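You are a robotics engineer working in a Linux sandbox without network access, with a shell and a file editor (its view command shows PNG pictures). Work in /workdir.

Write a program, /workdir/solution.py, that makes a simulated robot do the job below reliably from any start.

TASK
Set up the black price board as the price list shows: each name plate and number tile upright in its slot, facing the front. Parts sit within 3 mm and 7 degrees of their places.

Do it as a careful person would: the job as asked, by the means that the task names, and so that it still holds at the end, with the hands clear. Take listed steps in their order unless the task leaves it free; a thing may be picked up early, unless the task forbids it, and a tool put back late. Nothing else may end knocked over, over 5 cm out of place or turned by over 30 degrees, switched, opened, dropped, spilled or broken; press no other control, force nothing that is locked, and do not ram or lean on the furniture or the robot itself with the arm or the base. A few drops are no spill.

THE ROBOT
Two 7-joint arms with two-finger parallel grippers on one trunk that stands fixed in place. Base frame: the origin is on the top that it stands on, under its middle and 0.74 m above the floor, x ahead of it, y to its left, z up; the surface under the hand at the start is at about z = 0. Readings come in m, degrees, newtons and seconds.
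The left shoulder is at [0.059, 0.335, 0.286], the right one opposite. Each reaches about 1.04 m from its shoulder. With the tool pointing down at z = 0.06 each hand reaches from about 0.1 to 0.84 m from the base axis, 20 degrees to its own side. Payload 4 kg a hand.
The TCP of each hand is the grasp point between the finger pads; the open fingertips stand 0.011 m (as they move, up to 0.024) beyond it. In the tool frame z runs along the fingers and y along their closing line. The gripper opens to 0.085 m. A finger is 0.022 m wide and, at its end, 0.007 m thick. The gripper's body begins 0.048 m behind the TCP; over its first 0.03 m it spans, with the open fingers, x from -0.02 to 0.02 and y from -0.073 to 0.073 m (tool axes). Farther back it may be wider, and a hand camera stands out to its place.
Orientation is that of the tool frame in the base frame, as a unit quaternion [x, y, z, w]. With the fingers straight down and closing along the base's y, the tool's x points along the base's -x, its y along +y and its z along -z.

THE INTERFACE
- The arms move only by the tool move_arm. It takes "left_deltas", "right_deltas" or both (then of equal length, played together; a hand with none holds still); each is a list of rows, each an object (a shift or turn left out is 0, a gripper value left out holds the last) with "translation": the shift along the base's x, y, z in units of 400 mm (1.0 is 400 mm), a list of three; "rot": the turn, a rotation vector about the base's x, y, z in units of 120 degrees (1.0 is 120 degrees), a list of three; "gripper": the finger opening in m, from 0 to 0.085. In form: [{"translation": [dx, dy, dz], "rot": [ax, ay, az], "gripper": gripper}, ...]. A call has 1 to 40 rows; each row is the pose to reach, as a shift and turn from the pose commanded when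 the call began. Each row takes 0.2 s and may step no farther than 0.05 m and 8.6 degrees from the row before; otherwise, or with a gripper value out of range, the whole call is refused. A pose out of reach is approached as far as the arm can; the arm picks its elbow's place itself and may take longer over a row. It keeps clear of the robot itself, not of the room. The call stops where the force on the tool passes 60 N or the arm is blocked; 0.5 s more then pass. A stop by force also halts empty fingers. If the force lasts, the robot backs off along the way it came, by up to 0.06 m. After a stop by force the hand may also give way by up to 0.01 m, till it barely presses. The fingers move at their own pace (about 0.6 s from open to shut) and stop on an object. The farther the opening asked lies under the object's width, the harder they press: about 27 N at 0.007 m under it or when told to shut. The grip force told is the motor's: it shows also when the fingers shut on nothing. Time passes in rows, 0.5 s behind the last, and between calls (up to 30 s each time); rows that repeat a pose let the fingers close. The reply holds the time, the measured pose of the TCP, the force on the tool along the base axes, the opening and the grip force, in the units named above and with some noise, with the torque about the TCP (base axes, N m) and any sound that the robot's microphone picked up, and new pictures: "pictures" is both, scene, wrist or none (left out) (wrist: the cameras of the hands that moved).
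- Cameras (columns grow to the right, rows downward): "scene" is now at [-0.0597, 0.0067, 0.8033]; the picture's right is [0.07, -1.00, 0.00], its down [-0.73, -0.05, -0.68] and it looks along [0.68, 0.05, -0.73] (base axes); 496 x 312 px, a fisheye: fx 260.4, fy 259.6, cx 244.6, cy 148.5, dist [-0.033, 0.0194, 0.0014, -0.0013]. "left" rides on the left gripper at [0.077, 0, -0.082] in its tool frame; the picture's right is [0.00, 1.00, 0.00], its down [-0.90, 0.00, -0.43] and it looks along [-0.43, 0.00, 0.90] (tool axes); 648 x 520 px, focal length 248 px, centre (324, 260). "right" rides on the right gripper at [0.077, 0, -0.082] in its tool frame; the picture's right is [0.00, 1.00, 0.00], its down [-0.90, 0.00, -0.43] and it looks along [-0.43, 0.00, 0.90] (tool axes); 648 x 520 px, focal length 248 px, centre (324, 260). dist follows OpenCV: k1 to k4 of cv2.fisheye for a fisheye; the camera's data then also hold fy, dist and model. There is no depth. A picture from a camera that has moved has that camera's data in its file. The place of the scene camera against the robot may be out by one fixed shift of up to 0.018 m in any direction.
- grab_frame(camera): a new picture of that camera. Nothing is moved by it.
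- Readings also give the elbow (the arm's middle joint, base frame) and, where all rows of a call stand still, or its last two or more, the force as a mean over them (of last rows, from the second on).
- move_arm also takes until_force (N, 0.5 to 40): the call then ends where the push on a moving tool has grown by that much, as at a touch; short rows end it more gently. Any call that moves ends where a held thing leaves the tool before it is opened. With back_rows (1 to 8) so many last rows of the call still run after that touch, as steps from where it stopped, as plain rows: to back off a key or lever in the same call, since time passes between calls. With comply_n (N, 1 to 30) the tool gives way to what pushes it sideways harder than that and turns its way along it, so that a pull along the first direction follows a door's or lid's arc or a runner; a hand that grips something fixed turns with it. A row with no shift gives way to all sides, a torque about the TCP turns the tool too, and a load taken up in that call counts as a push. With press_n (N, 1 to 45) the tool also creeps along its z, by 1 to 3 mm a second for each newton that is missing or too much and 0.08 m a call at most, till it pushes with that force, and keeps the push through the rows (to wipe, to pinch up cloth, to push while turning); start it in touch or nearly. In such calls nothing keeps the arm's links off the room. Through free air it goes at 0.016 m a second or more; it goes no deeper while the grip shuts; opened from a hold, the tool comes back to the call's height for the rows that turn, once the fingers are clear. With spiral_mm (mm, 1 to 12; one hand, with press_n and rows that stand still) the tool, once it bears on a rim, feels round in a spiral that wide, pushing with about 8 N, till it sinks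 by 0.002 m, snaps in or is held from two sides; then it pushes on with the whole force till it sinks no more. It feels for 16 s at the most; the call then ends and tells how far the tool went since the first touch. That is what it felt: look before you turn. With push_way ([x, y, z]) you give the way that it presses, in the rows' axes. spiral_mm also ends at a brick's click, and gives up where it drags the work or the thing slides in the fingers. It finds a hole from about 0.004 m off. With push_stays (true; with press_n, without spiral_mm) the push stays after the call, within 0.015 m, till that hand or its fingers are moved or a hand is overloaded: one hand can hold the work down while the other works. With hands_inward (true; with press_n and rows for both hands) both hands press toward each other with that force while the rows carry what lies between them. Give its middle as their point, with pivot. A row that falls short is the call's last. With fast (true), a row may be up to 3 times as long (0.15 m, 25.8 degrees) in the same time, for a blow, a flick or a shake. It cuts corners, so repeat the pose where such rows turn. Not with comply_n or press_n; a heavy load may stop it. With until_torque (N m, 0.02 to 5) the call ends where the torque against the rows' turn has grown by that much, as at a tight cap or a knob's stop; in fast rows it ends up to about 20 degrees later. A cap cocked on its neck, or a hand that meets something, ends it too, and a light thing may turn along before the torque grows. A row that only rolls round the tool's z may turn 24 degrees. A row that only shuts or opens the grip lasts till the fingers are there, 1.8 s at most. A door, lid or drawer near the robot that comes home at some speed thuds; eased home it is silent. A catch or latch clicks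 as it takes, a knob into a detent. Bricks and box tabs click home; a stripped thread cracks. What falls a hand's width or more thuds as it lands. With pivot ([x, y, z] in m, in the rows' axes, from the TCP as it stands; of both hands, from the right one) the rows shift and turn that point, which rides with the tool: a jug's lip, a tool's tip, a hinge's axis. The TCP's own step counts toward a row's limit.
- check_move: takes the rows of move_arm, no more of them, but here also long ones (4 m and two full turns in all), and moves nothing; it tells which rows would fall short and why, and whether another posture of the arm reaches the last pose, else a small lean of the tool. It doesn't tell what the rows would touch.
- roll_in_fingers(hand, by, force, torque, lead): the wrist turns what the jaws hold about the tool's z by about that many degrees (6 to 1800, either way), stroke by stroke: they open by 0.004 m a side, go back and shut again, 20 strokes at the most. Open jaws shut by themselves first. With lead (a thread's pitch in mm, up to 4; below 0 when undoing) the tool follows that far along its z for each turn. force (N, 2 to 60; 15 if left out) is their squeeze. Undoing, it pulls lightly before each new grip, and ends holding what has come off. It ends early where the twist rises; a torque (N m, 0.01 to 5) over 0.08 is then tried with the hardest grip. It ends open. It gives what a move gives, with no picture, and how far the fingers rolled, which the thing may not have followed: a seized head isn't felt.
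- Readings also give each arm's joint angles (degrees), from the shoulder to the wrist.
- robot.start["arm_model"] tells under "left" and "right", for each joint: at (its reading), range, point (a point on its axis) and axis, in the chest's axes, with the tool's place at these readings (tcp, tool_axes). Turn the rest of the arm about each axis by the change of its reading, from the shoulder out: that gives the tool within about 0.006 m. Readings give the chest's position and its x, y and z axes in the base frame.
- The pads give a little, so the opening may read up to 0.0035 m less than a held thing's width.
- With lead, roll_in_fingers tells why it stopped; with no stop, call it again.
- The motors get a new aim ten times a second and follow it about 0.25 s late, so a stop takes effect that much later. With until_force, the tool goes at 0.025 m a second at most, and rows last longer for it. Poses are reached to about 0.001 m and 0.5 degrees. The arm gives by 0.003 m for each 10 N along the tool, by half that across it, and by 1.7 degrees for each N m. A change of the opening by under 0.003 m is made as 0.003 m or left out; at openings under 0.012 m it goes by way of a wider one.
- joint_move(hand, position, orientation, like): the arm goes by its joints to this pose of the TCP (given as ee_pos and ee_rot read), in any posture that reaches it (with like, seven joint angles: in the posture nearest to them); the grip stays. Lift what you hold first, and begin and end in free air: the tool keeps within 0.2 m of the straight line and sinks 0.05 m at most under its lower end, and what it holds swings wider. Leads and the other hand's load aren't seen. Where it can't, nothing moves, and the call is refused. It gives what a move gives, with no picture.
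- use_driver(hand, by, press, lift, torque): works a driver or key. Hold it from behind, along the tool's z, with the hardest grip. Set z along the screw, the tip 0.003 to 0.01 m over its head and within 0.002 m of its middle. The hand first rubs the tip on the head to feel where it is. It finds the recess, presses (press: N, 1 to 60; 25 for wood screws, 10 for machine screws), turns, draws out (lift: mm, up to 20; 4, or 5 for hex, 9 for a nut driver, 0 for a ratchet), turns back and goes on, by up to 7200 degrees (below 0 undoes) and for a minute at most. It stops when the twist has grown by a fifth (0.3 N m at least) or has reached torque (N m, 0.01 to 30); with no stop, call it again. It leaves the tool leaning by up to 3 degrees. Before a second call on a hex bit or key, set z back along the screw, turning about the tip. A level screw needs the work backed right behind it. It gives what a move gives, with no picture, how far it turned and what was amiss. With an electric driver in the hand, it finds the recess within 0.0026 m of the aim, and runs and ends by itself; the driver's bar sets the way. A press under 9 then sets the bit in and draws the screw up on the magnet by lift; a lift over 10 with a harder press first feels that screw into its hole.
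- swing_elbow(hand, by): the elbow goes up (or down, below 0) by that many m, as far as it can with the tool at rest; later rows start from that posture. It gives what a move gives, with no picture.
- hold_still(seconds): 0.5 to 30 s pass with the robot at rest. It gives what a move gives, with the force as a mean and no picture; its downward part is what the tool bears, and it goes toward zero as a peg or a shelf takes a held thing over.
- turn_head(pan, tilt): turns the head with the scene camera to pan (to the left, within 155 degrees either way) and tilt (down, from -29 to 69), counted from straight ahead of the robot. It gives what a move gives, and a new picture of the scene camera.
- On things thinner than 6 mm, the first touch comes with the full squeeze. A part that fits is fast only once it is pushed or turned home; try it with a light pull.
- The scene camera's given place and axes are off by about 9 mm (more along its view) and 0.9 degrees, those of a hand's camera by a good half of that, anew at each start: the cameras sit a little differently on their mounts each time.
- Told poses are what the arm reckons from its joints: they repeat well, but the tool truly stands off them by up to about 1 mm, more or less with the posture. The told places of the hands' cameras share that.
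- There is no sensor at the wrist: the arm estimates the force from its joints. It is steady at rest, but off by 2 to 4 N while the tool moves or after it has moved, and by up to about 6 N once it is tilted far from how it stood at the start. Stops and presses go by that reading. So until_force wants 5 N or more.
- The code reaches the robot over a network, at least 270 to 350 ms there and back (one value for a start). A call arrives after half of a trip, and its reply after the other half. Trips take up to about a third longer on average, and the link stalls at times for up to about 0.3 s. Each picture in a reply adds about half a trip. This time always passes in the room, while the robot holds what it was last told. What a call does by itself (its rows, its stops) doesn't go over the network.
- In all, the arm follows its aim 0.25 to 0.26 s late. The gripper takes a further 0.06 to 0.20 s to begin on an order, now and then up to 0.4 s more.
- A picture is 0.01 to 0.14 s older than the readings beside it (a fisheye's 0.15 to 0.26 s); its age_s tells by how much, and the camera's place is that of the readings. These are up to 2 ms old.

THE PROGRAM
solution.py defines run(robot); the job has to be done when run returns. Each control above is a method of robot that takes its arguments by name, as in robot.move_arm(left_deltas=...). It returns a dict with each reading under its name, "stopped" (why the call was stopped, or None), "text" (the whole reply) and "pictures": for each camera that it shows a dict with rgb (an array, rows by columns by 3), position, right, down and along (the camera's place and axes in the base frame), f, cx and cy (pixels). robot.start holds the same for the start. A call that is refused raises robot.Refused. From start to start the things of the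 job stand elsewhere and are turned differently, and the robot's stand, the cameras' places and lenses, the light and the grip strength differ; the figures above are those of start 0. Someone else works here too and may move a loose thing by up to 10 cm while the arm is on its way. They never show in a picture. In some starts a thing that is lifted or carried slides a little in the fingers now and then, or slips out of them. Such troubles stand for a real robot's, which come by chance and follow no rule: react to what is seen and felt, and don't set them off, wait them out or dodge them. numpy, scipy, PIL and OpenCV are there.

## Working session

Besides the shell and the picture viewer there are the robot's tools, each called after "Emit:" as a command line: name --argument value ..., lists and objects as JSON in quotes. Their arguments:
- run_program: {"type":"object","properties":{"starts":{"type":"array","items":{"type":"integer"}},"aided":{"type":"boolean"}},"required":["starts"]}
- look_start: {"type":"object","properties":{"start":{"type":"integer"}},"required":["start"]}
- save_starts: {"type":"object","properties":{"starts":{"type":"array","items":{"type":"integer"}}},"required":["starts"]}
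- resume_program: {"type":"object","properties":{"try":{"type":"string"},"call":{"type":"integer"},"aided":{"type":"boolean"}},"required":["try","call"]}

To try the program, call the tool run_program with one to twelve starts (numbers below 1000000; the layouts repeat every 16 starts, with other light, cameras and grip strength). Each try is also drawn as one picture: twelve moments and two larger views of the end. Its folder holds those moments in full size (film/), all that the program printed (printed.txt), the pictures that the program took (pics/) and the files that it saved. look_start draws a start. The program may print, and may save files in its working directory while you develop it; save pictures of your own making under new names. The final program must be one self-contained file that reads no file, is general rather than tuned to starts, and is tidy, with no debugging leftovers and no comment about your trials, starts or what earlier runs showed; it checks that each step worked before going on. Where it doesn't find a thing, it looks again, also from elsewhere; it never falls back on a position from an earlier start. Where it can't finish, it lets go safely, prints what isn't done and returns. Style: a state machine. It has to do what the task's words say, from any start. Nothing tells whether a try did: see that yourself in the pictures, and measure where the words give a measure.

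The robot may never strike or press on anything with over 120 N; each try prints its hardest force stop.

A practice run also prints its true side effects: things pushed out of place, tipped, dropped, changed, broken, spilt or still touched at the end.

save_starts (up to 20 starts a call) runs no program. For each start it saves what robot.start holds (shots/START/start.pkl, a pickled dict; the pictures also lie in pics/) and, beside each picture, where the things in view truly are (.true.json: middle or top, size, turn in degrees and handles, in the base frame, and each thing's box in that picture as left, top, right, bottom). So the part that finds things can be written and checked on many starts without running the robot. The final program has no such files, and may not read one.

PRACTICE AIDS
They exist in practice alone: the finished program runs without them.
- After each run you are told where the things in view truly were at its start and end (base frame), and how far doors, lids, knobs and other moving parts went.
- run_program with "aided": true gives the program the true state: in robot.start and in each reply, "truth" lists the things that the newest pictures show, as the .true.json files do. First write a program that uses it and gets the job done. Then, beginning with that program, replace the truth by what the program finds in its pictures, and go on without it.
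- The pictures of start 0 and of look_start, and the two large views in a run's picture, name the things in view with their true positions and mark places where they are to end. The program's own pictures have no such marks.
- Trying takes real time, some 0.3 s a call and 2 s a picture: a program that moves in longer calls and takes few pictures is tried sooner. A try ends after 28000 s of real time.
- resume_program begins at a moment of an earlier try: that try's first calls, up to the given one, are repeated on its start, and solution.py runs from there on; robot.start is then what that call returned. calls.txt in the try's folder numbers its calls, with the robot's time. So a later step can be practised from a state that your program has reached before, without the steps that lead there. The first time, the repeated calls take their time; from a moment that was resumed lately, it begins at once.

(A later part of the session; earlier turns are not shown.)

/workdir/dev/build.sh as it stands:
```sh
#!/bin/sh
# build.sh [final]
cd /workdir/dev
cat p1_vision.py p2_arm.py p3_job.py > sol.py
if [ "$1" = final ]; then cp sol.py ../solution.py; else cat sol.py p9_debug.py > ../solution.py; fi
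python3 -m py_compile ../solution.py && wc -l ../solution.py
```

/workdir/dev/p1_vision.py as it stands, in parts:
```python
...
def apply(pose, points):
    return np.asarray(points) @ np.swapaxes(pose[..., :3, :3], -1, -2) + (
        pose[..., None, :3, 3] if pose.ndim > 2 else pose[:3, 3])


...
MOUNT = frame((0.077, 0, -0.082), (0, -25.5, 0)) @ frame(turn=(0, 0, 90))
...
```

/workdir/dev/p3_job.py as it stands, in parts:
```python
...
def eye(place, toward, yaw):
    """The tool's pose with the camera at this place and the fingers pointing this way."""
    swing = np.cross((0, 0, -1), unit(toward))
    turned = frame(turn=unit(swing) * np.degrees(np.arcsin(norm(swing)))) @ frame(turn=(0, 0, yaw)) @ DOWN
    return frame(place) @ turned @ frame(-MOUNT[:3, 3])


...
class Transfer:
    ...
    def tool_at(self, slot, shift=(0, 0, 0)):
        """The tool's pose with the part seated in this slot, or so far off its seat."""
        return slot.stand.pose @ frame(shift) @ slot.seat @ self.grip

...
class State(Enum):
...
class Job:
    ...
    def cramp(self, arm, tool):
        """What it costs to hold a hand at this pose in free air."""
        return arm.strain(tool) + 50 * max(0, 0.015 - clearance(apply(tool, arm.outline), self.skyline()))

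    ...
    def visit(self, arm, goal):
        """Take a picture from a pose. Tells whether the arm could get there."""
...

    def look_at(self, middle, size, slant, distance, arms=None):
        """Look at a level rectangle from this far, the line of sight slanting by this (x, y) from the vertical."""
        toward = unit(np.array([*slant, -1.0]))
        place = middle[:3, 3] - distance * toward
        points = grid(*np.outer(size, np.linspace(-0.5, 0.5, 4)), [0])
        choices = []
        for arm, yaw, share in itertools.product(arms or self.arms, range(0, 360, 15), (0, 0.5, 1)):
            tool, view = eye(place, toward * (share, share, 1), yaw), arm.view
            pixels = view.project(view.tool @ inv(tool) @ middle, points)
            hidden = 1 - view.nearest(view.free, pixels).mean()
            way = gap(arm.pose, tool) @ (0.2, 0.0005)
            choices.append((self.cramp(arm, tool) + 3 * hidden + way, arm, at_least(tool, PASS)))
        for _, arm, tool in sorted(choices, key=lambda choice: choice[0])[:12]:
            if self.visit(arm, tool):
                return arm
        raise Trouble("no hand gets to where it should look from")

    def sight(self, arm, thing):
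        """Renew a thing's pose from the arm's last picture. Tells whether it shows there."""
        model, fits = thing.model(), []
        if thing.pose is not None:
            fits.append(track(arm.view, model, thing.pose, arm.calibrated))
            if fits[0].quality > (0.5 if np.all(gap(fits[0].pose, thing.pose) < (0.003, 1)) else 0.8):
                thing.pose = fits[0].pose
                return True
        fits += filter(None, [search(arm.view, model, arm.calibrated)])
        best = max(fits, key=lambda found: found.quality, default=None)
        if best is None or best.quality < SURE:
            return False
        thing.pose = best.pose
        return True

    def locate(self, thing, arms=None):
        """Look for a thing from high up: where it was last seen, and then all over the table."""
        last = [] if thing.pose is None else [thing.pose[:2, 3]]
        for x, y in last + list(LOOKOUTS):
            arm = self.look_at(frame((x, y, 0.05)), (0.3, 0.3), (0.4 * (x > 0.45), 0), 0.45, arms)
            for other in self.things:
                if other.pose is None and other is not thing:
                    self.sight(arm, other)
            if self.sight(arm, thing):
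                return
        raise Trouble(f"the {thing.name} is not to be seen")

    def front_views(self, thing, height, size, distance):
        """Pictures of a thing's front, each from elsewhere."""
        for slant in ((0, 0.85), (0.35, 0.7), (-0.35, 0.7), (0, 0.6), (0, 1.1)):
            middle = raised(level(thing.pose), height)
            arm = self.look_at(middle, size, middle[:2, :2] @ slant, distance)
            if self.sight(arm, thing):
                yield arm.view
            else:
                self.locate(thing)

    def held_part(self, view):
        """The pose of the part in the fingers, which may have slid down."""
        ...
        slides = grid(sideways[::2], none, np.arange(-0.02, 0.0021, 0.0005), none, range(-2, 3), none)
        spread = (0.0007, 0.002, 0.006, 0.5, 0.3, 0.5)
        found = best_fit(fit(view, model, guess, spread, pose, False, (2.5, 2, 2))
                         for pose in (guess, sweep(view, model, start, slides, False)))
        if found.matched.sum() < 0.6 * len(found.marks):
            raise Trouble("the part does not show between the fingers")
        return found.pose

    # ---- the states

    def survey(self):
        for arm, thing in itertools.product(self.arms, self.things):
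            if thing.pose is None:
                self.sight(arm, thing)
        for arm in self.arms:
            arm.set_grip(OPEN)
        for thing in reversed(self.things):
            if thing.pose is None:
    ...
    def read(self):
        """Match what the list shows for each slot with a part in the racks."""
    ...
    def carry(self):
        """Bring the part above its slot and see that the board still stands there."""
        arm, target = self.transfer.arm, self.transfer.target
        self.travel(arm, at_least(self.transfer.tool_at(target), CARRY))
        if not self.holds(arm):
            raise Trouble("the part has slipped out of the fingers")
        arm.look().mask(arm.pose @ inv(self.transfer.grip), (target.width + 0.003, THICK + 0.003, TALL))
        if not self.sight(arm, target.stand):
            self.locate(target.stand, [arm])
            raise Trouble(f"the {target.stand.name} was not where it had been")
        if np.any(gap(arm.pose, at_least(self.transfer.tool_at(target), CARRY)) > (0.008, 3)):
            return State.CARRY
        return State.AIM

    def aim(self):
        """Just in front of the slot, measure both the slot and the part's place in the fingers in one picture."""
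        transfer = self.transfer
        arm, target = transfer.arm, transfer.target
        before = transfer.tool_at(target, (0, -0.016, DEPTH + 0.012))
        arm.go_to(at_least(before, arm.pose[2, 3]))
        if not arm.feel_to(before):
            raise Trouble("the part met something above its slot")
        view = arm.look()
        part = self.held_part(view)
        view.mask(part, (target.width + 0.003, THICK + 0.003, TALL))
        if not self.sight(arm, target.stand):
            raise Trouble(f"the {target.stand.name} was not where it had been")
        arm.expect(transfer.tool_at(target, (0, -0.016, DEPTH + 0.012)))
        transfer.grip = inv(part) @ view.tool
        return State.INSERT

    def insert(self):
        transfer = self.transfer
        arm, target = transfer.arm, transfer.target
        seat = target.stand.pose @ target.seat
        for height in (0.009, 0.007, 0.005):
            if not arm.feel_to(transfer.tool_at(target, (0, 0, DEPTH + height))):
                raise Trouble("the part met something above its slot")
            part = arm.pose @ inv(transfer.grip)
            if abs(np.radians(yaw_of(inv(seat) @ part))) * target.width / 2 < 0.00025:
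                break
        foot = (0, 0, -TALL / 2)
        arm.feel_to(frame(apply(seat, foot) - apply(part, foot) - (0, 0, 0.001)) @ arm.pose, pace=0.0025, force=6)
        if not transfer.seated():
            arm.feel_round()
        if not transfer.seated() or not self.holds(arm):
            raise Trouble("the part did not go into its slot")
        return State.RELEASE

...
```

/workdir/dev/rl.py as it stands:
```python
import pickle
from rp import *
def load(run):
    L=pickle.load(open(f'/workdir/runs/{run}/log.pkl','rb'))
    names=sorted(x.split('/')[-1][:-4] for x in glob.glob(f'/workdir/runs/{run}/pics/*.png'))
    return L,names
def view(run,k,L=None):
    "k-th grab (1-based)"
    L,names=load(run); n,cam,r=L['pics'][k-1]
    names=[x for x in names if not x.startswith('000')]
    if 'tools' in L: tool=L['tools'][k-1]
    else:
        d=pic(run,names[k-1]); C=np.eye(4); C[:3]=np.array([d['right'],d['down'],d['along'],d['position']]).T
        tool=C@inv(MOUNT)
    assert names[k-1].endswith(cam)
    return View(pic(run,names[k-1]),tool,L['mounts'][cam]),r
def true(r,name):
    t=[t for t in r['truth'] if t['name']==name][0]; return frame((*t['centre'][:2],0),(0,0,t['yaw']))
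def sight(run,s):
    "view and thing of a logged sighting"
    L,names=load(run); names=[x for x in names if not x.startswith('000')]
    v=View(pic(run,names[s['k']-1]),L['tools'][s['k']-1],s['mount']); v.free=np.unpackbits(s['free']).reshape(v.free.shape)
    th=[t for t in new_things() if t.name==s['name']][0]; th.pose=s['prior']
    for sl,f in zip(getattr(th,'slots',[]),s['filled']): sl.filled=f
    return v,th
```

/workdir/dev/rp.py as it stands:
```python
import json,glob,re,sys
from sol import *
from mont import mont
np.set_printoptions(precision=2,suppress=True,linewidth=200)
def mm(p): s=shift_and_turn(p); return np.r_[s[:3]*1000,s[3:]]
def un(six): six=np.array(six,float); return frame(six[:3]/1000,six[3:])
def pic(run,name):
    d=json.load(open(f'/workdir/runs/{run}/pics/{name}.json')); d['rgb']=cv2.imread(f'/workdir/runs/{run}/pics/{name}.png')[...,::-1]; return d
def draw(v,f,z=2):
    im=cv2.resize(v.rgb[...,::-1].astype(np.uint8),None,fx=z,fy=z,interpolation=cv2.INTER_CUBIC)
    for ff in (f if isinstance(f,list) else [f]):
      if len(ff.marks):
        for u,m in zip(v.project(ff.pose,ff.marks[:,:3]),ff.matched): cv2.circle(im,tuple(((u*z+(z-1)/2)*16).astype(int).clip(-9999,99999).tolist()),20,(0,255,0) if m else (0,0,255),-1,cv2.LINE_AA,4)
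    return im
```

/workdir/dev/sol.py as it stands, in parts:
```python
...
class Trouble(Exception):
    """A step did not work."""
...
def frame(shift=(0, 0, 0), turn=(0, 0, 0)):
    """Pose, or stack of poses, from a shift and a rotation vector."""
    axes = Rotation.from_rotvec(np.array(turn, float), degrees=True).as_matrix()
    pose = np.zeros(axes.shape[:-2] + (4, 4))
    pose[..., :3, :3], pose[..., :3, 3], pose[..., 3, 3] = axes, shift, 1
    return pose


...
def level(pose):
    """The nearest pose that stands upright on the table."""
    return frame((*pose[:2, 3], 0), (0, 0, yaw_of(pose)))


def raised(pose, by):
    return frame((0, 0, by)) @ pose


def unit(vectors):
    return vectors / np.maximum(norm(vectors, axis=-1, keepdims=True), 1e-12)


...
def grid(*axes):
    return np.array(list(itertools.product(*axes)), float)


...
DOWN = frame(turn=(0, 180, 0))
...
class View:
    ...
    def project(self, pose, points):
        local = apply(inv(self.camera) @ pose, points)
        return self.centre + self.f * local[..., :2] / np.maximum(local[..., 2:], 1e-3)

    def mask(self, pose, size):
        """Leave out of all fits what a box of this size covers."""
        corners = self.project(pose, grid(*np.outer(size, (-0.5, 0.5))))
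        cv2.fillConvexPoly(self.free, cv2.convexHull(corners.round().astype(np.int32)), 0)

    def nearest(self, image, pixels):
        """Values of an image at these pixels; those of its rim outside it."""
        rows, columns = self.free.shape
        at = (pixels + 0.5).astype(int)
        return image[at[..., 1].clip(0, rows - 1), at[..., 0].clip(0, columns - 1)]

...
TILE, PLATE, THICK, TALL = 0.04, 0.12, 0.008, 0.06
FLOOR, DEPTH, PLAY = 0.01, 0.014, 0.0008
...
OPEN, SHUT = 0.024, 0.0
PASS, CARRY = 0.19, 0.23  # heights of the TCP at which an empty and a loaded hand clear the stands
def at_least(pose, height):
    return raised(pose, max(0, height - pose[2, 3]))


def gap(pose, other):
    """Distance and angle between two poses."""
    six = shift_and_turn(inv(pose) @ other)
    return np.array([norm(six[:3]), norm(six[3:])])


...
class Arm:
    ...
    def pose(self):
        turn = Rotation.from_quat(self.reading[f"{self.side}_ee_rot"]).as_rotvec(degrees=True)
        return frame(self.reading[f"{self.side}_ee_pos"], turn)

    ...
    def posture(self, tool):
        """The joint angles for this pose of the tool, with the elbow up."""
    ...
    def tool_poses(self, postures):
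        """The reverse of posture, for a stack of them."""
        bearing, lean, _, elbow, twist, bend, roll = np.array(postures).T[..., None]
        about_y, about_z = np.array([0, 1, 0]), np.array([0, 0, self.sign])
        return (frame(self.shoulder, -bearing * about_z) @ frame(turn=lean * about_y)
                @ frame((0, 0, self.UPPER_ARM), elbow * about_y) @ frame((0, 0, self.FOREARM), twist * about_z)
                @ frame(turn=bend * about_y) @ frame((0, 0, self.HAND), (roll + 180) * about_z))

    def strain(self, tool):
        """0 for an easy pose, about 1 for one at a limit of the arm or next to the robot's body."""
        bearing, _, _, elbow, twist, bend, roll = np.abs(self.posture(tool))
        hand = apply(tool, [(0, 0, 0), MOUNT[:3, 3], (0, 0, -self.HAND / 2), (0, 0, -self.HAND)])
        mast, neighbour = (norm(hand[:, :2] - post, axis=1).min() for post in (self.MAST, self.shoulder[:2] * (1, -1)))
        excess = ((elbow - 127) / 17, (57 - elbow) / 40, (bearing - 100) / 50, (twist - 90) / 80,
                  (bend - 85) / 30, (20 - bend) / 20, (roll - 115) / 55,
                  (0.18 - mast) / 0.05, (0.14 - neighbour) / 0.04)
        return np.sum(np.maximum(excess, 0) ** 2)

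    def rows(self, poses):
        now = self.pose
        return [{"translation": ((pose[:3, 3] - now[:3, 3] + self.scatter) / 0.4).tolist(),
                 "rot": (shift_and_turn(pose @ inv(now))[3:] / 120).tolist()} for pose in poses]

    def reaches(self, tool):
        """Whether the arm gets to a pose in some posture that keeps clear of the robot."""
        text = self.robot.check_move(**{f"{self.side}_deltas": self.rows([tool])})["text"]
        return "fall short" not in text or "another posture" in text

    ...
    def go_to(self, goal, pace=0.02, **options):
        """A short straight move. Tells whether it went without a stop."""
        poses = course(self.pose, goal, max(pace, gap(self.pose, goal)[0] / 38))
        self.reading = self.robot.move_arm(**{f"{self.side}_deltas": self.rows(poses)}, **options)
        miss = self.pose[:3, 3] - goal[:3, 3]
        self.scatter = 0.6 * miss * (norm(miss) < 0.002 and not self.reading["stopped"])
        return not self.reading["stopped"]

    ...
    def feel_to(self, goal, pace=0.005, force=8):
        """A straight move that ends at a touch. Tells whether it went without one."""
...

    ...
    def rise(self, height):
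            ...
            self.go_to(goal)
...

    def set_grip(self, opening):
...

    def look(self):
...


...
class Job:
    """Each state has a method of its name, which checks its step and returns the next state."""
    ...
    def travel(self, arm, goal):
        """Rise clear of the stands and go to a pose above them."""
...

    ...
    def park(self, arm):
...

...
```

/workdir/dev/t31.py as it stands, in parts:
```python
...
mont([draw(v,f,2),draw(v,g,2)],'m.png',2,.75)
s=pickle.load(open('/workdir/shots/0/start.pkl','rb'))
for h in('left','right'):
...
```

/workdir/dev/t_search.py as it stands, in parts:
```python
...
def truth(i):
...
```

View /workdir/runs/014_start28/film.png

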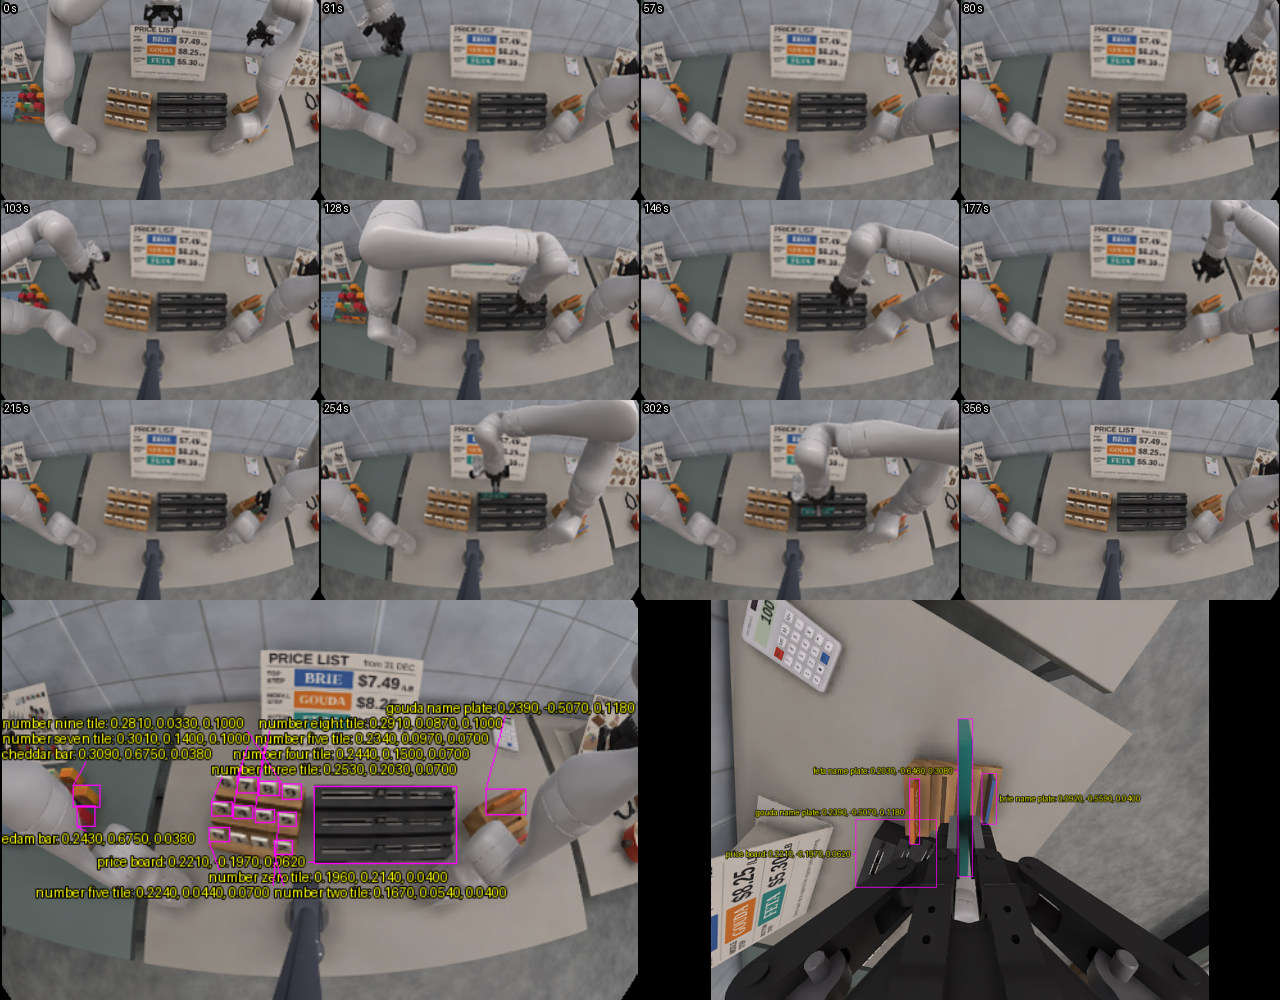

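```bash
cd /workdir/runs; grep -h 'as much as was asked' 01[234]_start*/debug.txt | grep -v '0.149\|0.148' | cut -c1-140 | head -20; sed -n 88,96p 014_start28/calls.txt | cut -c1-200
```

```text
  #148 t=331.2 move right 10 [0.2879, -0.0848, 0.0725] w 0.0082 F [0.8, -1.3, 0.8] j [ 46  27  -2 126   2  27  37] stopped in row 10 (right 
  #149 t=346.1 move right 10 [0.365, -0.077, 0.1363] w 0.008 F [-0.9, -0.2, -1.2] j [ 20  21  -4 125 -41  30 -83] stopped in row 10 (right h
  #129 t=278.7 move right 9 [0.1539, -0.1363, 0.1017] w 0.0081 F [-0.1, 0.9, 3.4] j [ 46  19  -2 137 -18  37 -30] stopped in row 9 (right ha
  #149 t=320.3 move right 10 [0.1525, -0.0787, 0.1339] w 0.0081 F [-2.6, 1.7, 1.9] j [ 47  23  -3 123 -20  53 -32] stopped in row 10 (right 
  #215 t=472.9 move left 10 [0.3783, -0.185, 0.071] w 0.0081 F [-2.5, -0.4, 2.3] j [ 51  60  -1  54 -13  76 -50] stopped in row 10 (left han
  #166 t=381.0 move left 10 [0.2632, 0.11, 0.0721] w 0.0082 F [-0.9, 0.1, 0.2] j [  32   23  -12  137   -1   14 -139] stopped in row 10 (lef
  #254 t=576.3 move left 10 [0.3263, 0.0597, 0.1124] w 0.0082 F [-0.3, -1.5, -0.9] j [ 20  22 -12 132 -52  19 -77] stopped in row 7 (left ha
  #276 t=623.3 move left 10 [0.3304, 0.0139, 0.1066] w 0.0082 F [0.2, 0.2, 1.3] j [ 26  26 -13 127 -48  16 -88] stopped in row 9 (left hand)
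  #162 t=351.6 move right 10 [0.2236, -0.0989, 0.1028] w 0.0079 F [-3.7, 0.2, 2.1] j [  44   19  -12  132    7   30 -153] stopped in row 10 
  #98 t=206.1 move right 10 [0.3024, -0.0124, 0.1094] w 0.008 F [1.5, -1.6, 2.0] j [ 50  28  -3 111   2  41  44] stopped in row 10 (right ha
  #197 t=392.6 move left 10 [0.2801, -0.24, 0.0754] w 0.008 F [1.1, -1.2, 1.2] j [68 53 -1 67  0 60 12] stopped in row 10 (left hand): the f
  #262 t=506.4 move left 10 [0.3379, -0.2317, 0.1115] w 0.008 F [0.5, -0.7, 1.8] j [61 48 -2 70 -1 54 20] stopped in row 8 (left hand): the 
  #330 t=636.6 move left 10 [0.3944, -0.2216, 0.1362] w 0.008 F [0.0, -0.5, 1.6] j [56 49 -1 64 -4 60 26] stopped in row 10 (left hand): the
  #128 t=266.2 move right 10 [0.3372, 0.0276, 0.1305] w 0.0081 F [1.3, 0.8, 1.1] j [  34   25   -8  121  -39   22 -100] stopped in row 10 (r
  #98 t=238.4 move right 10 [0.2569, -0.0092, 0.0722] w 0.0081 F [-0.8, -0.3, 2.5] j [  44   27  -11  133  -18    6 -137] stopped in row 10 
  #231 t=496.3 move right 10 [0.3492, -0.1437, 0.1326] w 0.0081 F [0.4, -0.9, 1.6] j [ 24  17  -3 125 -11  33  62] stopped in row 10 (right 
  #260 t=547.8 move left 10 [0.2157, -0.2238, 0.0746] w 0.0081 F [1.5, -0.8, 0.4] j [73 49 -2 75  2 56 25] stopped in row 10 (left hand): th
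  #348 t=699.8 move left 10 [0.3495, -0.1402, 0.1358] w 0.0081 F [2.0, -0.4, 0.3] j [56 42 -3 78  2 60 40] stopped in row 10 (left hand): th
  #380 t=759.7 move right 10 [0.3381, -0.2029, 0.1353] w 0.0081 F [-0.5, -0.8, 1.0] j [ 22  13   6 130 -16  34  77] stopped in row 10 (right
  #389 t=790.8 move right 10 [0.338, -0.2035, 0.1351] w 0.0081 F [-0.9, -0.8, 0.7] j [ 14  13  -2 131 -14  33  75] stopped in row 10 (right 
88 263.1 s move_arm
89 264.7 s move_arm
90 266.6 s joint_move
91 266.9 s grab_frame
92 268.2 s move_arm
93 274.8 s move_arm
94 277.0 s move_arm
95 278.2 s joint_move
96 278.6 s grab_frame
```

```bash
cd /workdir; cat > solution.py <<'E'
def run(robot):
    r=robot.hold_still(seconds=0.5); print(r['right_ee_pos'],r['right_contact_force'],r['right_torque'],r['right_elbow'])
    for k in range(4):
        r=robot.move_arm(right_deltas=[{'translation':[0,0,-0.002/0.4]}]*3, pictures='both' if k==1 else 'none'); print(r['right_ee_pos'],r['right_contact_force'],r['right_torque'],r['stopped'])
        if k==1: print([t for t in r['truth'] if 'feta' in t['name']])
E
```

```text
(no output)
```

Emit:
resume_program --try "014_start28" --call 93 --aided true

```text
start 28: the program ran to its end; ended at 282 s after 5 calls; force stops 0; side effects: price feta is still touched; picture: runs/015_start28/film.png
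truly, at the start (base frame, m): price board middle [0.221, -0.197, 0.062], turned -91.0 degrees; number zero tile middle [0.196, 0.214, 0.04], turned -100.0 degrees; number two tile middle [0.167, 0.054, 0.04], turned -100.0 degrees; number three tile middle [0.253, 0.203, 0.07], turned -100.0 degrees; number four tile middle [0.244, 0.15, 0.07], turned -100.0 degrees; number five tile middle [0.234, 0.097, 0.07], turned -100.0 degrees; number five tile middle [0.224, 0.044, 0.07], turned -100.0 degrees; number seven tile middle [0.301, 0.14, 0.1], turned -100.0 degrees; number eight tile middle [0.291, 0.087, 0.1], turned -100.0 degrees; number nine tile middle [0.281, 0.033, 0.1], turned -100.0 degrees; gouda name plate middle [0.239, -0.507, 0.118], turned -70.0 degrees; price list middle [0.538, -0.093, 0.133], turned -94.0 degrees; calculator middle [0.558, -0.68, 0.01], turned -102.0 degrees; plate rack middle [0.165, -0.533, 0.051], turned -70.0 degrees; number six tile middle [0.31, 0.193, 0.1], turned -100.0 degrees; number rack middle [0.239, 0.124, 0.042], turned -100.0 degrees
truly, at the end (base frame, m): price board middle [0.221, -0.197, 0.062], turned -91.0 degrees; number zero tile middle [0.196, 0.214, 0.04], turned -100.0 degrees; number two tile middle [0.167, 0.054, 0.04], turned -100.0 degrees; number three tile middle [0.253, 0.203, 0.07], turned -100.0 degrees; number four tile middle [0.244, 0.15, 0.07], turned -100.0 degrees; number five tile middle [0.234, 0.097, 0.07], turned -100.0 degrees; number five tile middle [0.224, 0.044, 0.07], turned -100.0 degrees; number seven tile middle [0.301, 0.14, 0.1], turned -100.0 degrees; number eight tile middle [0.291, 0.087, 0.1], turned -100.0 degrees; number nine tile middle [0.281, 0.033, 0.1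], turned -100.0 degrees; feta name plate middle [0.15, -0.098, 0.054], turned -91.0 degrees; brie name plate middle [0.092, -0.559, 0.04], turned -70.0 degrees; number one tile middle [0.177, 0.107, 0.04], turned -100.0 degrees; number rack middle [0.239, 0.124, 0.042], turned -100.0 degrees; number one tile middle [0.187, 0.161, 0.04], turned -100.0 degrees; edam bar middle [0.243, 0.675, 0.038], turned -90.0 degrees
[0.1495, -0.0974, 0.1002] [1.7, 1.7, 0.8] [-0.28, 0.13, 0.02] [0.111, -0.1979, 0.6819]
[0.1494, -0.0976, 0.1002] [2.0, 1.4, 1.8] [-0.31, 0.16, -0.02] None
[0.1495, -0.0973, 0.1001] [0.7, -0.7, 11.7] [0.09, 0.1, 0.01] None
[{'name': 'feta name plate', 'centre': [0.15, -0.098, 0.054], 'size': [0.12, 0.008, 0.06], 'yaw': -91.0, 'tilt': 0, 'foot_top_z': [0.024, 0.084]}]
[0.1495, -0.0972, 0.1001] [0.5, -1.6, 17.7] [-0.02, 0.08, 0.0] None
[0.1497, -0.097, 0.1] [0.3, -0.4, 20.5] [-0.11, 0.1, 0.04] None
```

```bash
cd /workdir; cat dev/sol.py > solution.py; cat >> solution.py <<'E'
def run(robot):
    import pickle
    job=Job(robot); L,R=job.arms; job.park(R); rng=np.random.default_rng(0); out=[]
    while len(out)<260:
        a=rng.uniform(-2,2); d=rng.uniform(0.05,0.2); p=L.shoulder*(1,1,0)+(d*np.cos(a),d*np.sin(a),rng.uniform(0.05,0.35))
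        tool=frame(p,(*rng.normal(0,20,2),0))@frame(turn=(0,0,rng.uniform(0,360)))@DOWN
        j=L.posture(tool)
        if j[3]>142 or j[5]>110 or abs(j[6])>165 or abs(j[0])>150 or abs(j[4])>150: continue
        out.append((tool,robot.check_move(left_deltas=L.rows([tool]))['text']))
    # hand to hand
    pickle.dump(out,open('probe.pkl','wb'))
E
```

```text
(no output)
```

Emit:
run_program --starts '[0]' --aided true

```text
start 0: the program ran to its end; ended at 92 s after 262 calls; force stops 0; side effects: none; picture: runs/016_start0/film.png
truly, at the start (base frame, m): price board middle [0.347, -0.071, 0.062], turned -93.0 degrees; number zero tile middle [0.179, 0.314, 0.04], turned -58.0 degrees; number two tile middle [0.265, 0.177, 0.04], turned -58.0 degrees; number three tile middle [0.228, 0.345, 0.07], turned -58.0 degrees; number four tile middle [0.256, 0.299, 0.07], turned -58.0 degrees; number five tile middle [0.285, 0.253, 0.07], turned -58.0 degrees; number five tile middle [0.314, 0.208, 0.07], turned -58.0 degrees; number seven tile middle [0.306, 0.33, 0.1], turned -58.0 degrees; number eight tile middle [0.334, 0.284, 0.1], turned -58.0 degrees; number nine tile middle [0.363, 0.238, 0.1], turned -58.0 degrees; feta name plate middle [0.421, -0.387, 0.092], turned -90.0 degrees; gouda name plate middle [0.473, -0.387, 0.118], turned -90.0 degrees; brie name plate middle [0.317, -0.386, 0.04], turned -90.0 degrees; number six tile middle [0.277, 0.376, 0.1], turned -58.0 degrees; number rack middle [0.271, 0.276, 0.042], turned -58.0 degrees; number one tile middle [0.236, 0.222, 0.04], turned -58.0 degrees
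truly, at the end (base frame, m): price board middle [0.347, -0.071, 0.062], turned -93.0 degrees; number zero tile middle [0.179, 0.314, 0.04], turned -58.0 degrees; number two tile middle [0.265, 0.177, 0.04], turned -58.0 degrees; number three tile middle [0.228, 0.345, 0.07], turned -58.0 degrees; number four tile middle [0.256, 0.299, 0.07], turned -58.0 degrees; number five tile middle [0.285, 0.253, 0.07], turned -58.0 degrees; number five tile middle [0.314, 0.208, 0.07], turned -58.0 degrees; number seven tile middle [0.306, 0.33, 0.1], turned -58.0 degrees; number eight tile middle [0.334, 0.284, 0.1], turned -58.0 degrees; number nine tile middle [0.363, 0.238, 0.1], turned -58.0 degrees; feta name plate middle [0.421, -0.387, 0.092], turned -90.0 degrees; gouda name plate middle [0.473, -0.387, 0.118], turned -90.0 degrees; brie name plate middle [0.317, -0.386, 0.04], turned -90.0 degrees; number six tile middle [0.277, 0.376, 0.1], turned -58.0 degrees; number rack middle [0.271, 0.276, 0.042], turned -58.0 degrees; number one tile middle [0.236, 0.222, 0.04], turned -58.0 degrees
```

```bash
cd /workdir/dev; cat > t_self.py <<'E'
from rl import *
import collections
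out=pickle.load(open('/workdir/runs/016_start0/probe.pkl','rb'))
print(collections.Counter(re.sub(r'[\d.]+','#',t) for _,t in out).most_common(8))
class R: start=pickle.load(open('/workdir/shots/0/start.pkl','rb'))
L=Arm(R,'left')
ok=np.array([("fall short" not in t or "another posture" in t) for _,t in out])
def seg(P,a,b):
    t=((P-a)@(b-a)/((b-a)@(b-a))).clip(0,1); return norm(P-a-t[:,None]*(b-a),axis=1)
rows=[]
for (tool,t),o in zip(out,ok):
    j=L.posture(tool); el=apply(frame(L.shoulder,(0,0,-j[0]))@frame(turn=(0,j[1],0)),(0,0,L.UPPER_ARM))
    P=apply(tool,[(0,0,0),MOUNT[:3,3],(0,0,-.155),(0,0,-.31)])
    base=seg(P,L.shoulder*(1,1,0),L.shoulder); up=seg(P,L.shoulder,el)
    rows.append((o,min(base.min(),up.min()),*base,*up))
rows=np.array(rows); rows=rows[np.argsort(rows[:,1])]
for a in np.arange(0.02,0.2,0.01):
    s=(rows[:,1]>=a)&(rows[:,1]<a+.01); print('%.2f'%a,s.sum(),rows[s,0].sum())
print(rows[(rows[:,0]==0)][-12:]*100)
E
python3 t_self.py
```

```text
[('every row is in reach', 141), ("left hand would fall short: row # (row #: the arm would meet the robot's body; short by # m and # degrees; no clear posture reaches the last pose from here)", 37), ("left hand would fall short: row # (row #: the arm would meet the robot's body; short by # m and # degrees; another posture of the arm reaches the last pose)", 36), ('left hand would fall short: row # (row #: joint #, # at its end (# is at the shoulder); short by # m and # degrees; another posture of the arm reaches the last pose)', 23), ("left hand would fall short: row # (row #: the arm would meet the robot's body; short by # m and # degrees; no clear posture reaches the last pose from here; it does with the tool turned by [-#, #, #] degrees about the base axes)", 5), ("left hand would fall short: row # (row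 #: the arm would meet the robot's body; short by # m and # degrees; no clear posture reaches the last pose from here; it does with the tool turned by [#, #, -#] degrees about the base axes)", 4), ("left hand would fall short: row # (row #: the arm would meet the robot's body; short by # m and # degrees; no clear posture reaches the last pose from here; it does with the tool turned by [#, #, #] degrees about the base axes)", 4), ('left hand would fall short: row # (row #: joint #, #, # at its end (# is at the shoulder); short by # m and # degrees; another posture of the arm reaches the last pose)', 2)]
0.02 1 0.0
0.03 2 0.0
0.04 3 0.0
0.05 12 2.0
0.06 12 1.0
0.07 23 8.0
0.08 17 10.0
0.09 13 10.0
0.10 23 20.0
0.11 17 16.0
0.12 14 13.0
0.13 22 22.0
0.14 15 15.0
0.15 16 16.0
0.16 17 17.0
0.17 21 21.0
0.18 17 17.0
0.19 12 12.0
[[ 0.    8.38  8.38 12.7  19.19 33.38 10.14 10.79 16.76 24.61]
 [ 0.    8.47  8.47 12.92 16.12 30.42  8.62 12.79 14.42 22.65]
 [ 0.    8.7   8.7  15.61 17.74 32.16  8.7  15.61 14.96 23.83]
 [ 0.    8.71  8.71 14.3  15.62 29.88  8.72 14.3  12.42 22.28]
 [ 0.    9.07  9.07 17.99 19.33 33.84  9.07 17.1  16.24 24.91]
 [ 0.    9.29  9.29 16.56 19.68 34.19  9.29 15.07 16.64 25.12]
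 [ 0.    9.44  9.44 10.76 17.3  29.58 14.28 10.43 16.3  22.06]
 [ 0.   10.01 10.01 12.11 13.4  26.94 10.67 12.11 11.7  20.1 ]
 [ 0.   10.13 10.13 14.62 14.12 26.8  12.7  14.62 13.46 19.99]
 [ 0.   10.68 10.86 15.77 20.25 34.39 10.85 10.68 16.41 25.24]
 [ 0.   11.71 12.41 16.08 18.59 31.9  11.71 15.77 13.53 23.67]
 [ 0.   12.5  12.5  18.21 18.42 31.64 12.55 18.21 16.91 23.48]]
```

```bash
cd /workdir/dev; python3 - <<'E'
s=open('p2_arm.py').read()
s=s.replace('''        mast, neighbour = (norm(hand[:, :2] - post, axis=1).min() for post in (self.MAST, self.shoulder[:2] * (1, -1)))
''','''        mast, *bases = (norm(hand[:, :2] - post, axis=1).min()
                        for post in (self.MAST, self.shoulder[:2], self.shoulder[:2] * (1, -1)))
''').replace("(0.14 - neighbour) / 0.04)","(0.14 - min(bases)) / 0.04)")
open('p2_arm.py','w').write(s)
s=open('p3_job.py').read()
a=s.index('    def look_at('); b=s.index('    def sight(')
s=s[:a]+'''    def look_at(self, middle, size, slant, distance, arms=None):
        """Look at a level rectangle from this far, the line of sight slanting by this (x, y) from the vertical.

        Returns the arm that took the picture, or None if none gets there with ease."""
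        toward = unit(np.array([*slant, -1.0]))
        place = middle[:3, 3] - distance * toward
        points = grid(*np.outer(size, np.linspace(-0.5, 0.5, 4)), [0])
        choices = []
        for arm, yaw, share in itertools.product(arms or self.arms, range(0, 360, 15), (0, 0.5, 1)):
            tool, view = at_least(eye(place, toward * (share, share, 1), yaw), PASS), arm.view
            pixels = view.project(view.tool @ inv(tool) @ middle, points)
            cost = self.cramp(arm, tool) + 3 * (1 - view.nearest(view.free, pixels).mean())
            if cost < 1:
                choices.append((cost + gap(arm.pose, tool) @ (0.2, 0.0005), arm, tool))
        choices.sort(key=lambda choice: choice[0])
        return next((arm for _, arm, tool in choices[:4] if self.visit(arm, tool)), None)

'''+s[b:]
s=s.replace('''            for other in self.things:
                if other.pose is None and other is not thing:
''','''            if arm is None:
                continue
            for other in self.things:
                if other.pose is None and other is not thing:
''')
s=s.replace('''        for slant in ((0, 0.85), (0.35, 0.7), (-0.35, 0.7), (0, 0.6), (0, 1.1)):
            middle = raised(level(thing.pose), height)
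            arm = self.look_at(middle, size, middle[:2, :2] @ slant, distance)
            if self.sight(arm, thing):
                yield arm.view
            else:
                self.locate(thing)
''','''        for ahead, aside in itertools.product((0.9, 0.6, 0.4), (0, 0.45, -0.45, 0.9, -0.9)):
            middle = raised(level(thing.pose), height)
            arm = self.look_at(middle, size, middle[:2, :2] @ (aside, ahead), distance)
            if arm and self.sight(arm, thing):
                yield arm.view
            elif arm:
                self.locate(thing)
''')
s=s.replace('''        arm.look().mask(arm.pose @ inv(self.transfer.grip), (target.width + 0.003, THICK + 0.003, TALL))
        if not self.sight(arm, target.stand):
''','''        self.look_past_part()
        if not self.sight(arm, target.stand):
''')
a=s.index('    def aim('); b=s.index('    def insert(')
s=s[:a]+'''    def aim(self):
        """Just in front of the slot, measure both the slot and the part's place in the fingers in one picture."""
        transfer = self.transfer
        arm, target, before = transfer.arm, transfer.target, (0, -0.016, DEPTH + 0.012)
        arm.go_to(at_least(transfer.tool_at(target, before), arm.pose[2, 3]))
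        if not arm.feel_to(transfer.tool_at(target, before)):
            raise Trouble("the part met something above its slot")
        self.look_past_part()
        if not self.sight(arm, target.stand):
            raise Trouble(f"the {target.stand.name} was not where it had been")
        if np.any(gap(arm.pose, transfer.tool_at(target, before)) > (0.006, 3)):
            return State.CARRY
        return State.INSERT

'''+s[b:]
s=s.replace('''    # ---- the states
''','''    def look_past_part(self):
        """Take a picture, renew the grip from it, and leave the part out of further fits."""
        transfer = self.transfer
        view = transfer.arm.look()
        part = self.held_part(view)
        view.mask(part, (transfer.target.width + 0.003, THICK + 0.003, TALL))
        transfer.grip = inv(part) @ view.tool

    # ---- the states
''')
open('p3_job.py','w').write(s)
E
./build.sh; cat > t_look.py <<'E'
import pickle
from sol import *
from t_search import truth
extra={4:(.267,.502,-126),5:(.41,.479,-92),10:(.206,.167,-83)}
for i in range(16):
    class R: start=pickle.load(open(f'/workdir/shots/{i}/start.pkl','rb'))
    job=Job(R); T=truth(i)
    for th in job.things: th.pose=T.get(th.name)
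    if job.price_list.pose is None: job.price_list.pose=frame((0.58,0,0),(0,0,-90))
    job.visit=lambda a,t:True; line=f'{i:2d}'
    for th,h,size,d in((job.price_list,.14,(.4,.2),.36),(job.plate_rack,.07,(.15,.208),.27),(job.number_rack,.07,(.22,.174),.27),(job.board,.07,(.36,.18),.3)):
        line+=' | '
        if th.pose is None: continue
        for ahead,aside in itertools.product((0.9, 0.6, 0.4), (0, 0.45, -0.45, 0.9, -0.9)):
            m=raised(level(th.pose),h); a=job.look_at(m,size,m[:2,:2]@(aside,ahead),d); line+=a.side[0] if a else '.'
    print(line,flush=True)
E
time python3 t_look.py; python3 t_plan.py
```

```text
1225 ../solution.py
 0 | rrllrrlrlrrlrlr | rlrlrrlrrrrlrrr | r.l.lr.l.rl.l.l | rrlr.rrlrlrrlrr
 1 | rrrlrrlrlrrlrlr | llrlrllrrrrlrrr | ..rlr.lrll.llll | r.lr.rrlr.rrlrr
 2 | rrllrrlrlrrlrlr | r.r.rr.rlrrlrlr | ..rllrllllrllll | .rlr.rrlr.rrlrl
 3 | rrrrrrrrrrrlrlr | r.r.rr.r.rr.r.r | r.l.lrrl.llrlll | lrlr.rllr.rrlr.
 4 | rlrllrlrlrrlrlr | ll...ll.r.lr.r. | llll.llll.llll. | rrr.lrrr.lrrrll
 5 | rrrlrrrrlrrlrlr | l....ll.r.lr.r. | llrlrllrlrlllll | r...lr.r.lrrrll
 6 | rlrrrllrlrrlrlr | rrr.rrrr.rrrr.r | lrl.llrl.rlrlrl | lr.r.lrllrlrrrr
 7 | rrllrrlrlrrlrlr | ..r.r..rlrllrlr | .l.lr.lrlllllll | rrlrlrrlrlrrrrl
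 8 | llrrrllrlrrlrlr | rrr.rrrr.rrrr.r | r....r.l.llrl.l | ll.r.ll.r.ll.rr
 9 | rlllrllrlrrlrlr | .lrlrrlrrrrlrrr | .lrlrrlrllrllll | l..r.rllrrrllrr
10 | rrrlrrlrrrrlrrr | r.r.rr.r.rrlrlr | r...lr.l.ll.l.l | ll.r.rl.r.rllrr
11 | lrllrllrlrllrlr | llrlrrlrlrrlrrr | rrlrlrrlllrllll | r.r.rr.r.rrlrlr
12 | llllrllrlrllrlr | rrr.rrrr.rrrr.r | r...lrrl.lrrlll | l....ll.r.ll.l.
13 | rlllrrlrlrrlrlr | rlrlrrlrrrrlrrr | rrrllrllllrllll | lr.r.lllrrlllrr
14 | rrllrrlrlrrlrlr | .lrlrllrrrrlrrr | r.l.lr.l.lr.lll | rrlrlrrlrrrrlrr
15 | llllrllrlrllrlr | r.r.rr.rlrrlrlr | r.r..r.l.lrrlll | lr.r.llrrrllrrr
0 hops 40 sink 0.001 list 0.013 time 176 strain 0.9
1 hops 54 sink 0.000 list 0.014 time 257 strain 1.2
2 hops 45 sink 0.006 list 0.009 time 189 strain 1.0
3 hops 50 sink 0.004 list 0.011 time 223 strain 0.8
4 hops 40 sink 0.007 list 0.006 time 198 strain 0.8
5 hops 38 sink 0.001 list 0.006 time 158 strain 0.4
6 hops 47 sink 0.006 list 0.008 time 213 strain 1.3
7 hops 43 sink 0.005 list 0.008 time 206 strain 0.9
8 hops 57 sink 0.000 list 0.014 time 262 strain 0.6
9 hops 46 sink 0.001 list 0.011 time 195 strain 0.9
10 hops 53 sink 0.010 list 0.012 time 249 strain 1.2
11 hops 36 sink 0.000 list 0.013 time 227 strain 1.2
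12 hops 43 sink 0.009 list 0.012 time 212 strain 1.1
13 hops 36 sink 0.001 list 0.012 time 142 strain 1.0
14 hops 45 sink 0.000 list 0.014 time 198 strain 1.3
15 hops 36 sink 0.004 list 0.009 time 144 strain 0.9
real	0m43.196s
user	0m43.187s
sys	0m0.116s
```

```bash
cd /workdir/dev; cat > p8_data.py <<'E'

# ==== DATA: let parts fall on purpose and take pictures
_rng = np.random.default_rng(); _drops = []
_carry = Job.carry
def _let_fall(job):
    t = job.transfer; arm = t.arm
    arm.rise(CARRY); goal = at_least(t.tool_at(t.target), CARRY); f = _rng.uniform(0, 1.2)
    a, b = arm.posture(arm.pose), arm.posture(goal)
    mid, nxt = arm.tool_poses([a + min(f, 1) * (b - a), a + (min(f, 1) + 0.02) * (b - a)])
    job.travel(arm, mid); step = unit(nxt[:3, 3] - mid[:3, 3]) * (1, 1, 0) * 0.012
    if f > 1:
        arm.go_to(t.tool_at(t.target, (0, -0.016, DEPTH + 0.03 + _rng.uniform(0, 0.07)))); step = step * 0
    rows = arm.rows([frame(step * k) @ arm.pose for k in (1, 2, 3, 4, 5)]); rows[1]["gripper"] = 0.04
    arm.reading = job.robot.move_arm(**{f"{arm.side}_deltas": rows}); arm.set_grip(OPEN)
    return arm.pose
def _data_carry(job):
    t = job.transfer
    if t.failures or (t.target.width == TILE and _rng.random() < 0.25): t.failures = 1; return _carry(job)
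    where = _let_fall(job); ks = []
    for slant in ((0, 0), (0.6, 0), (-0.3, 0.5), (-0.3, -0.5)):
        if job.look_at(frame((*where[:2, 3], 0.04)), (0.25, 0.25), slant, 0.28, [t.arm]): ks.append(len(_tools))
    _drops.append(dict(ks=ks, where=where, width=t.target.width, want=job.wanted[t.target], source=t.source.stand.slots.index(t.source),
                       poses=[x.pose for x in job.things], filled=[[s.filled for s in x.slots] for x in job.things[:3]]))
    import pickle; pickle.dump(_drops, open("drops.pkl", "wb"))
    return State.CHOOSE
Job.carry = _data_carry
def _choose(job):
    if not job.queue or len(_drops) >= 8: return State.DONE
    job.failures = 0
    job.transfer = job.queue.pop(_rng.integers(min(4, len(job.queue)))); return State.APPROACH
Job.choose = _choose
E
cat sol.py p9_debug.py p8_data.py > ../solution.py
```

```text
(no output)
```

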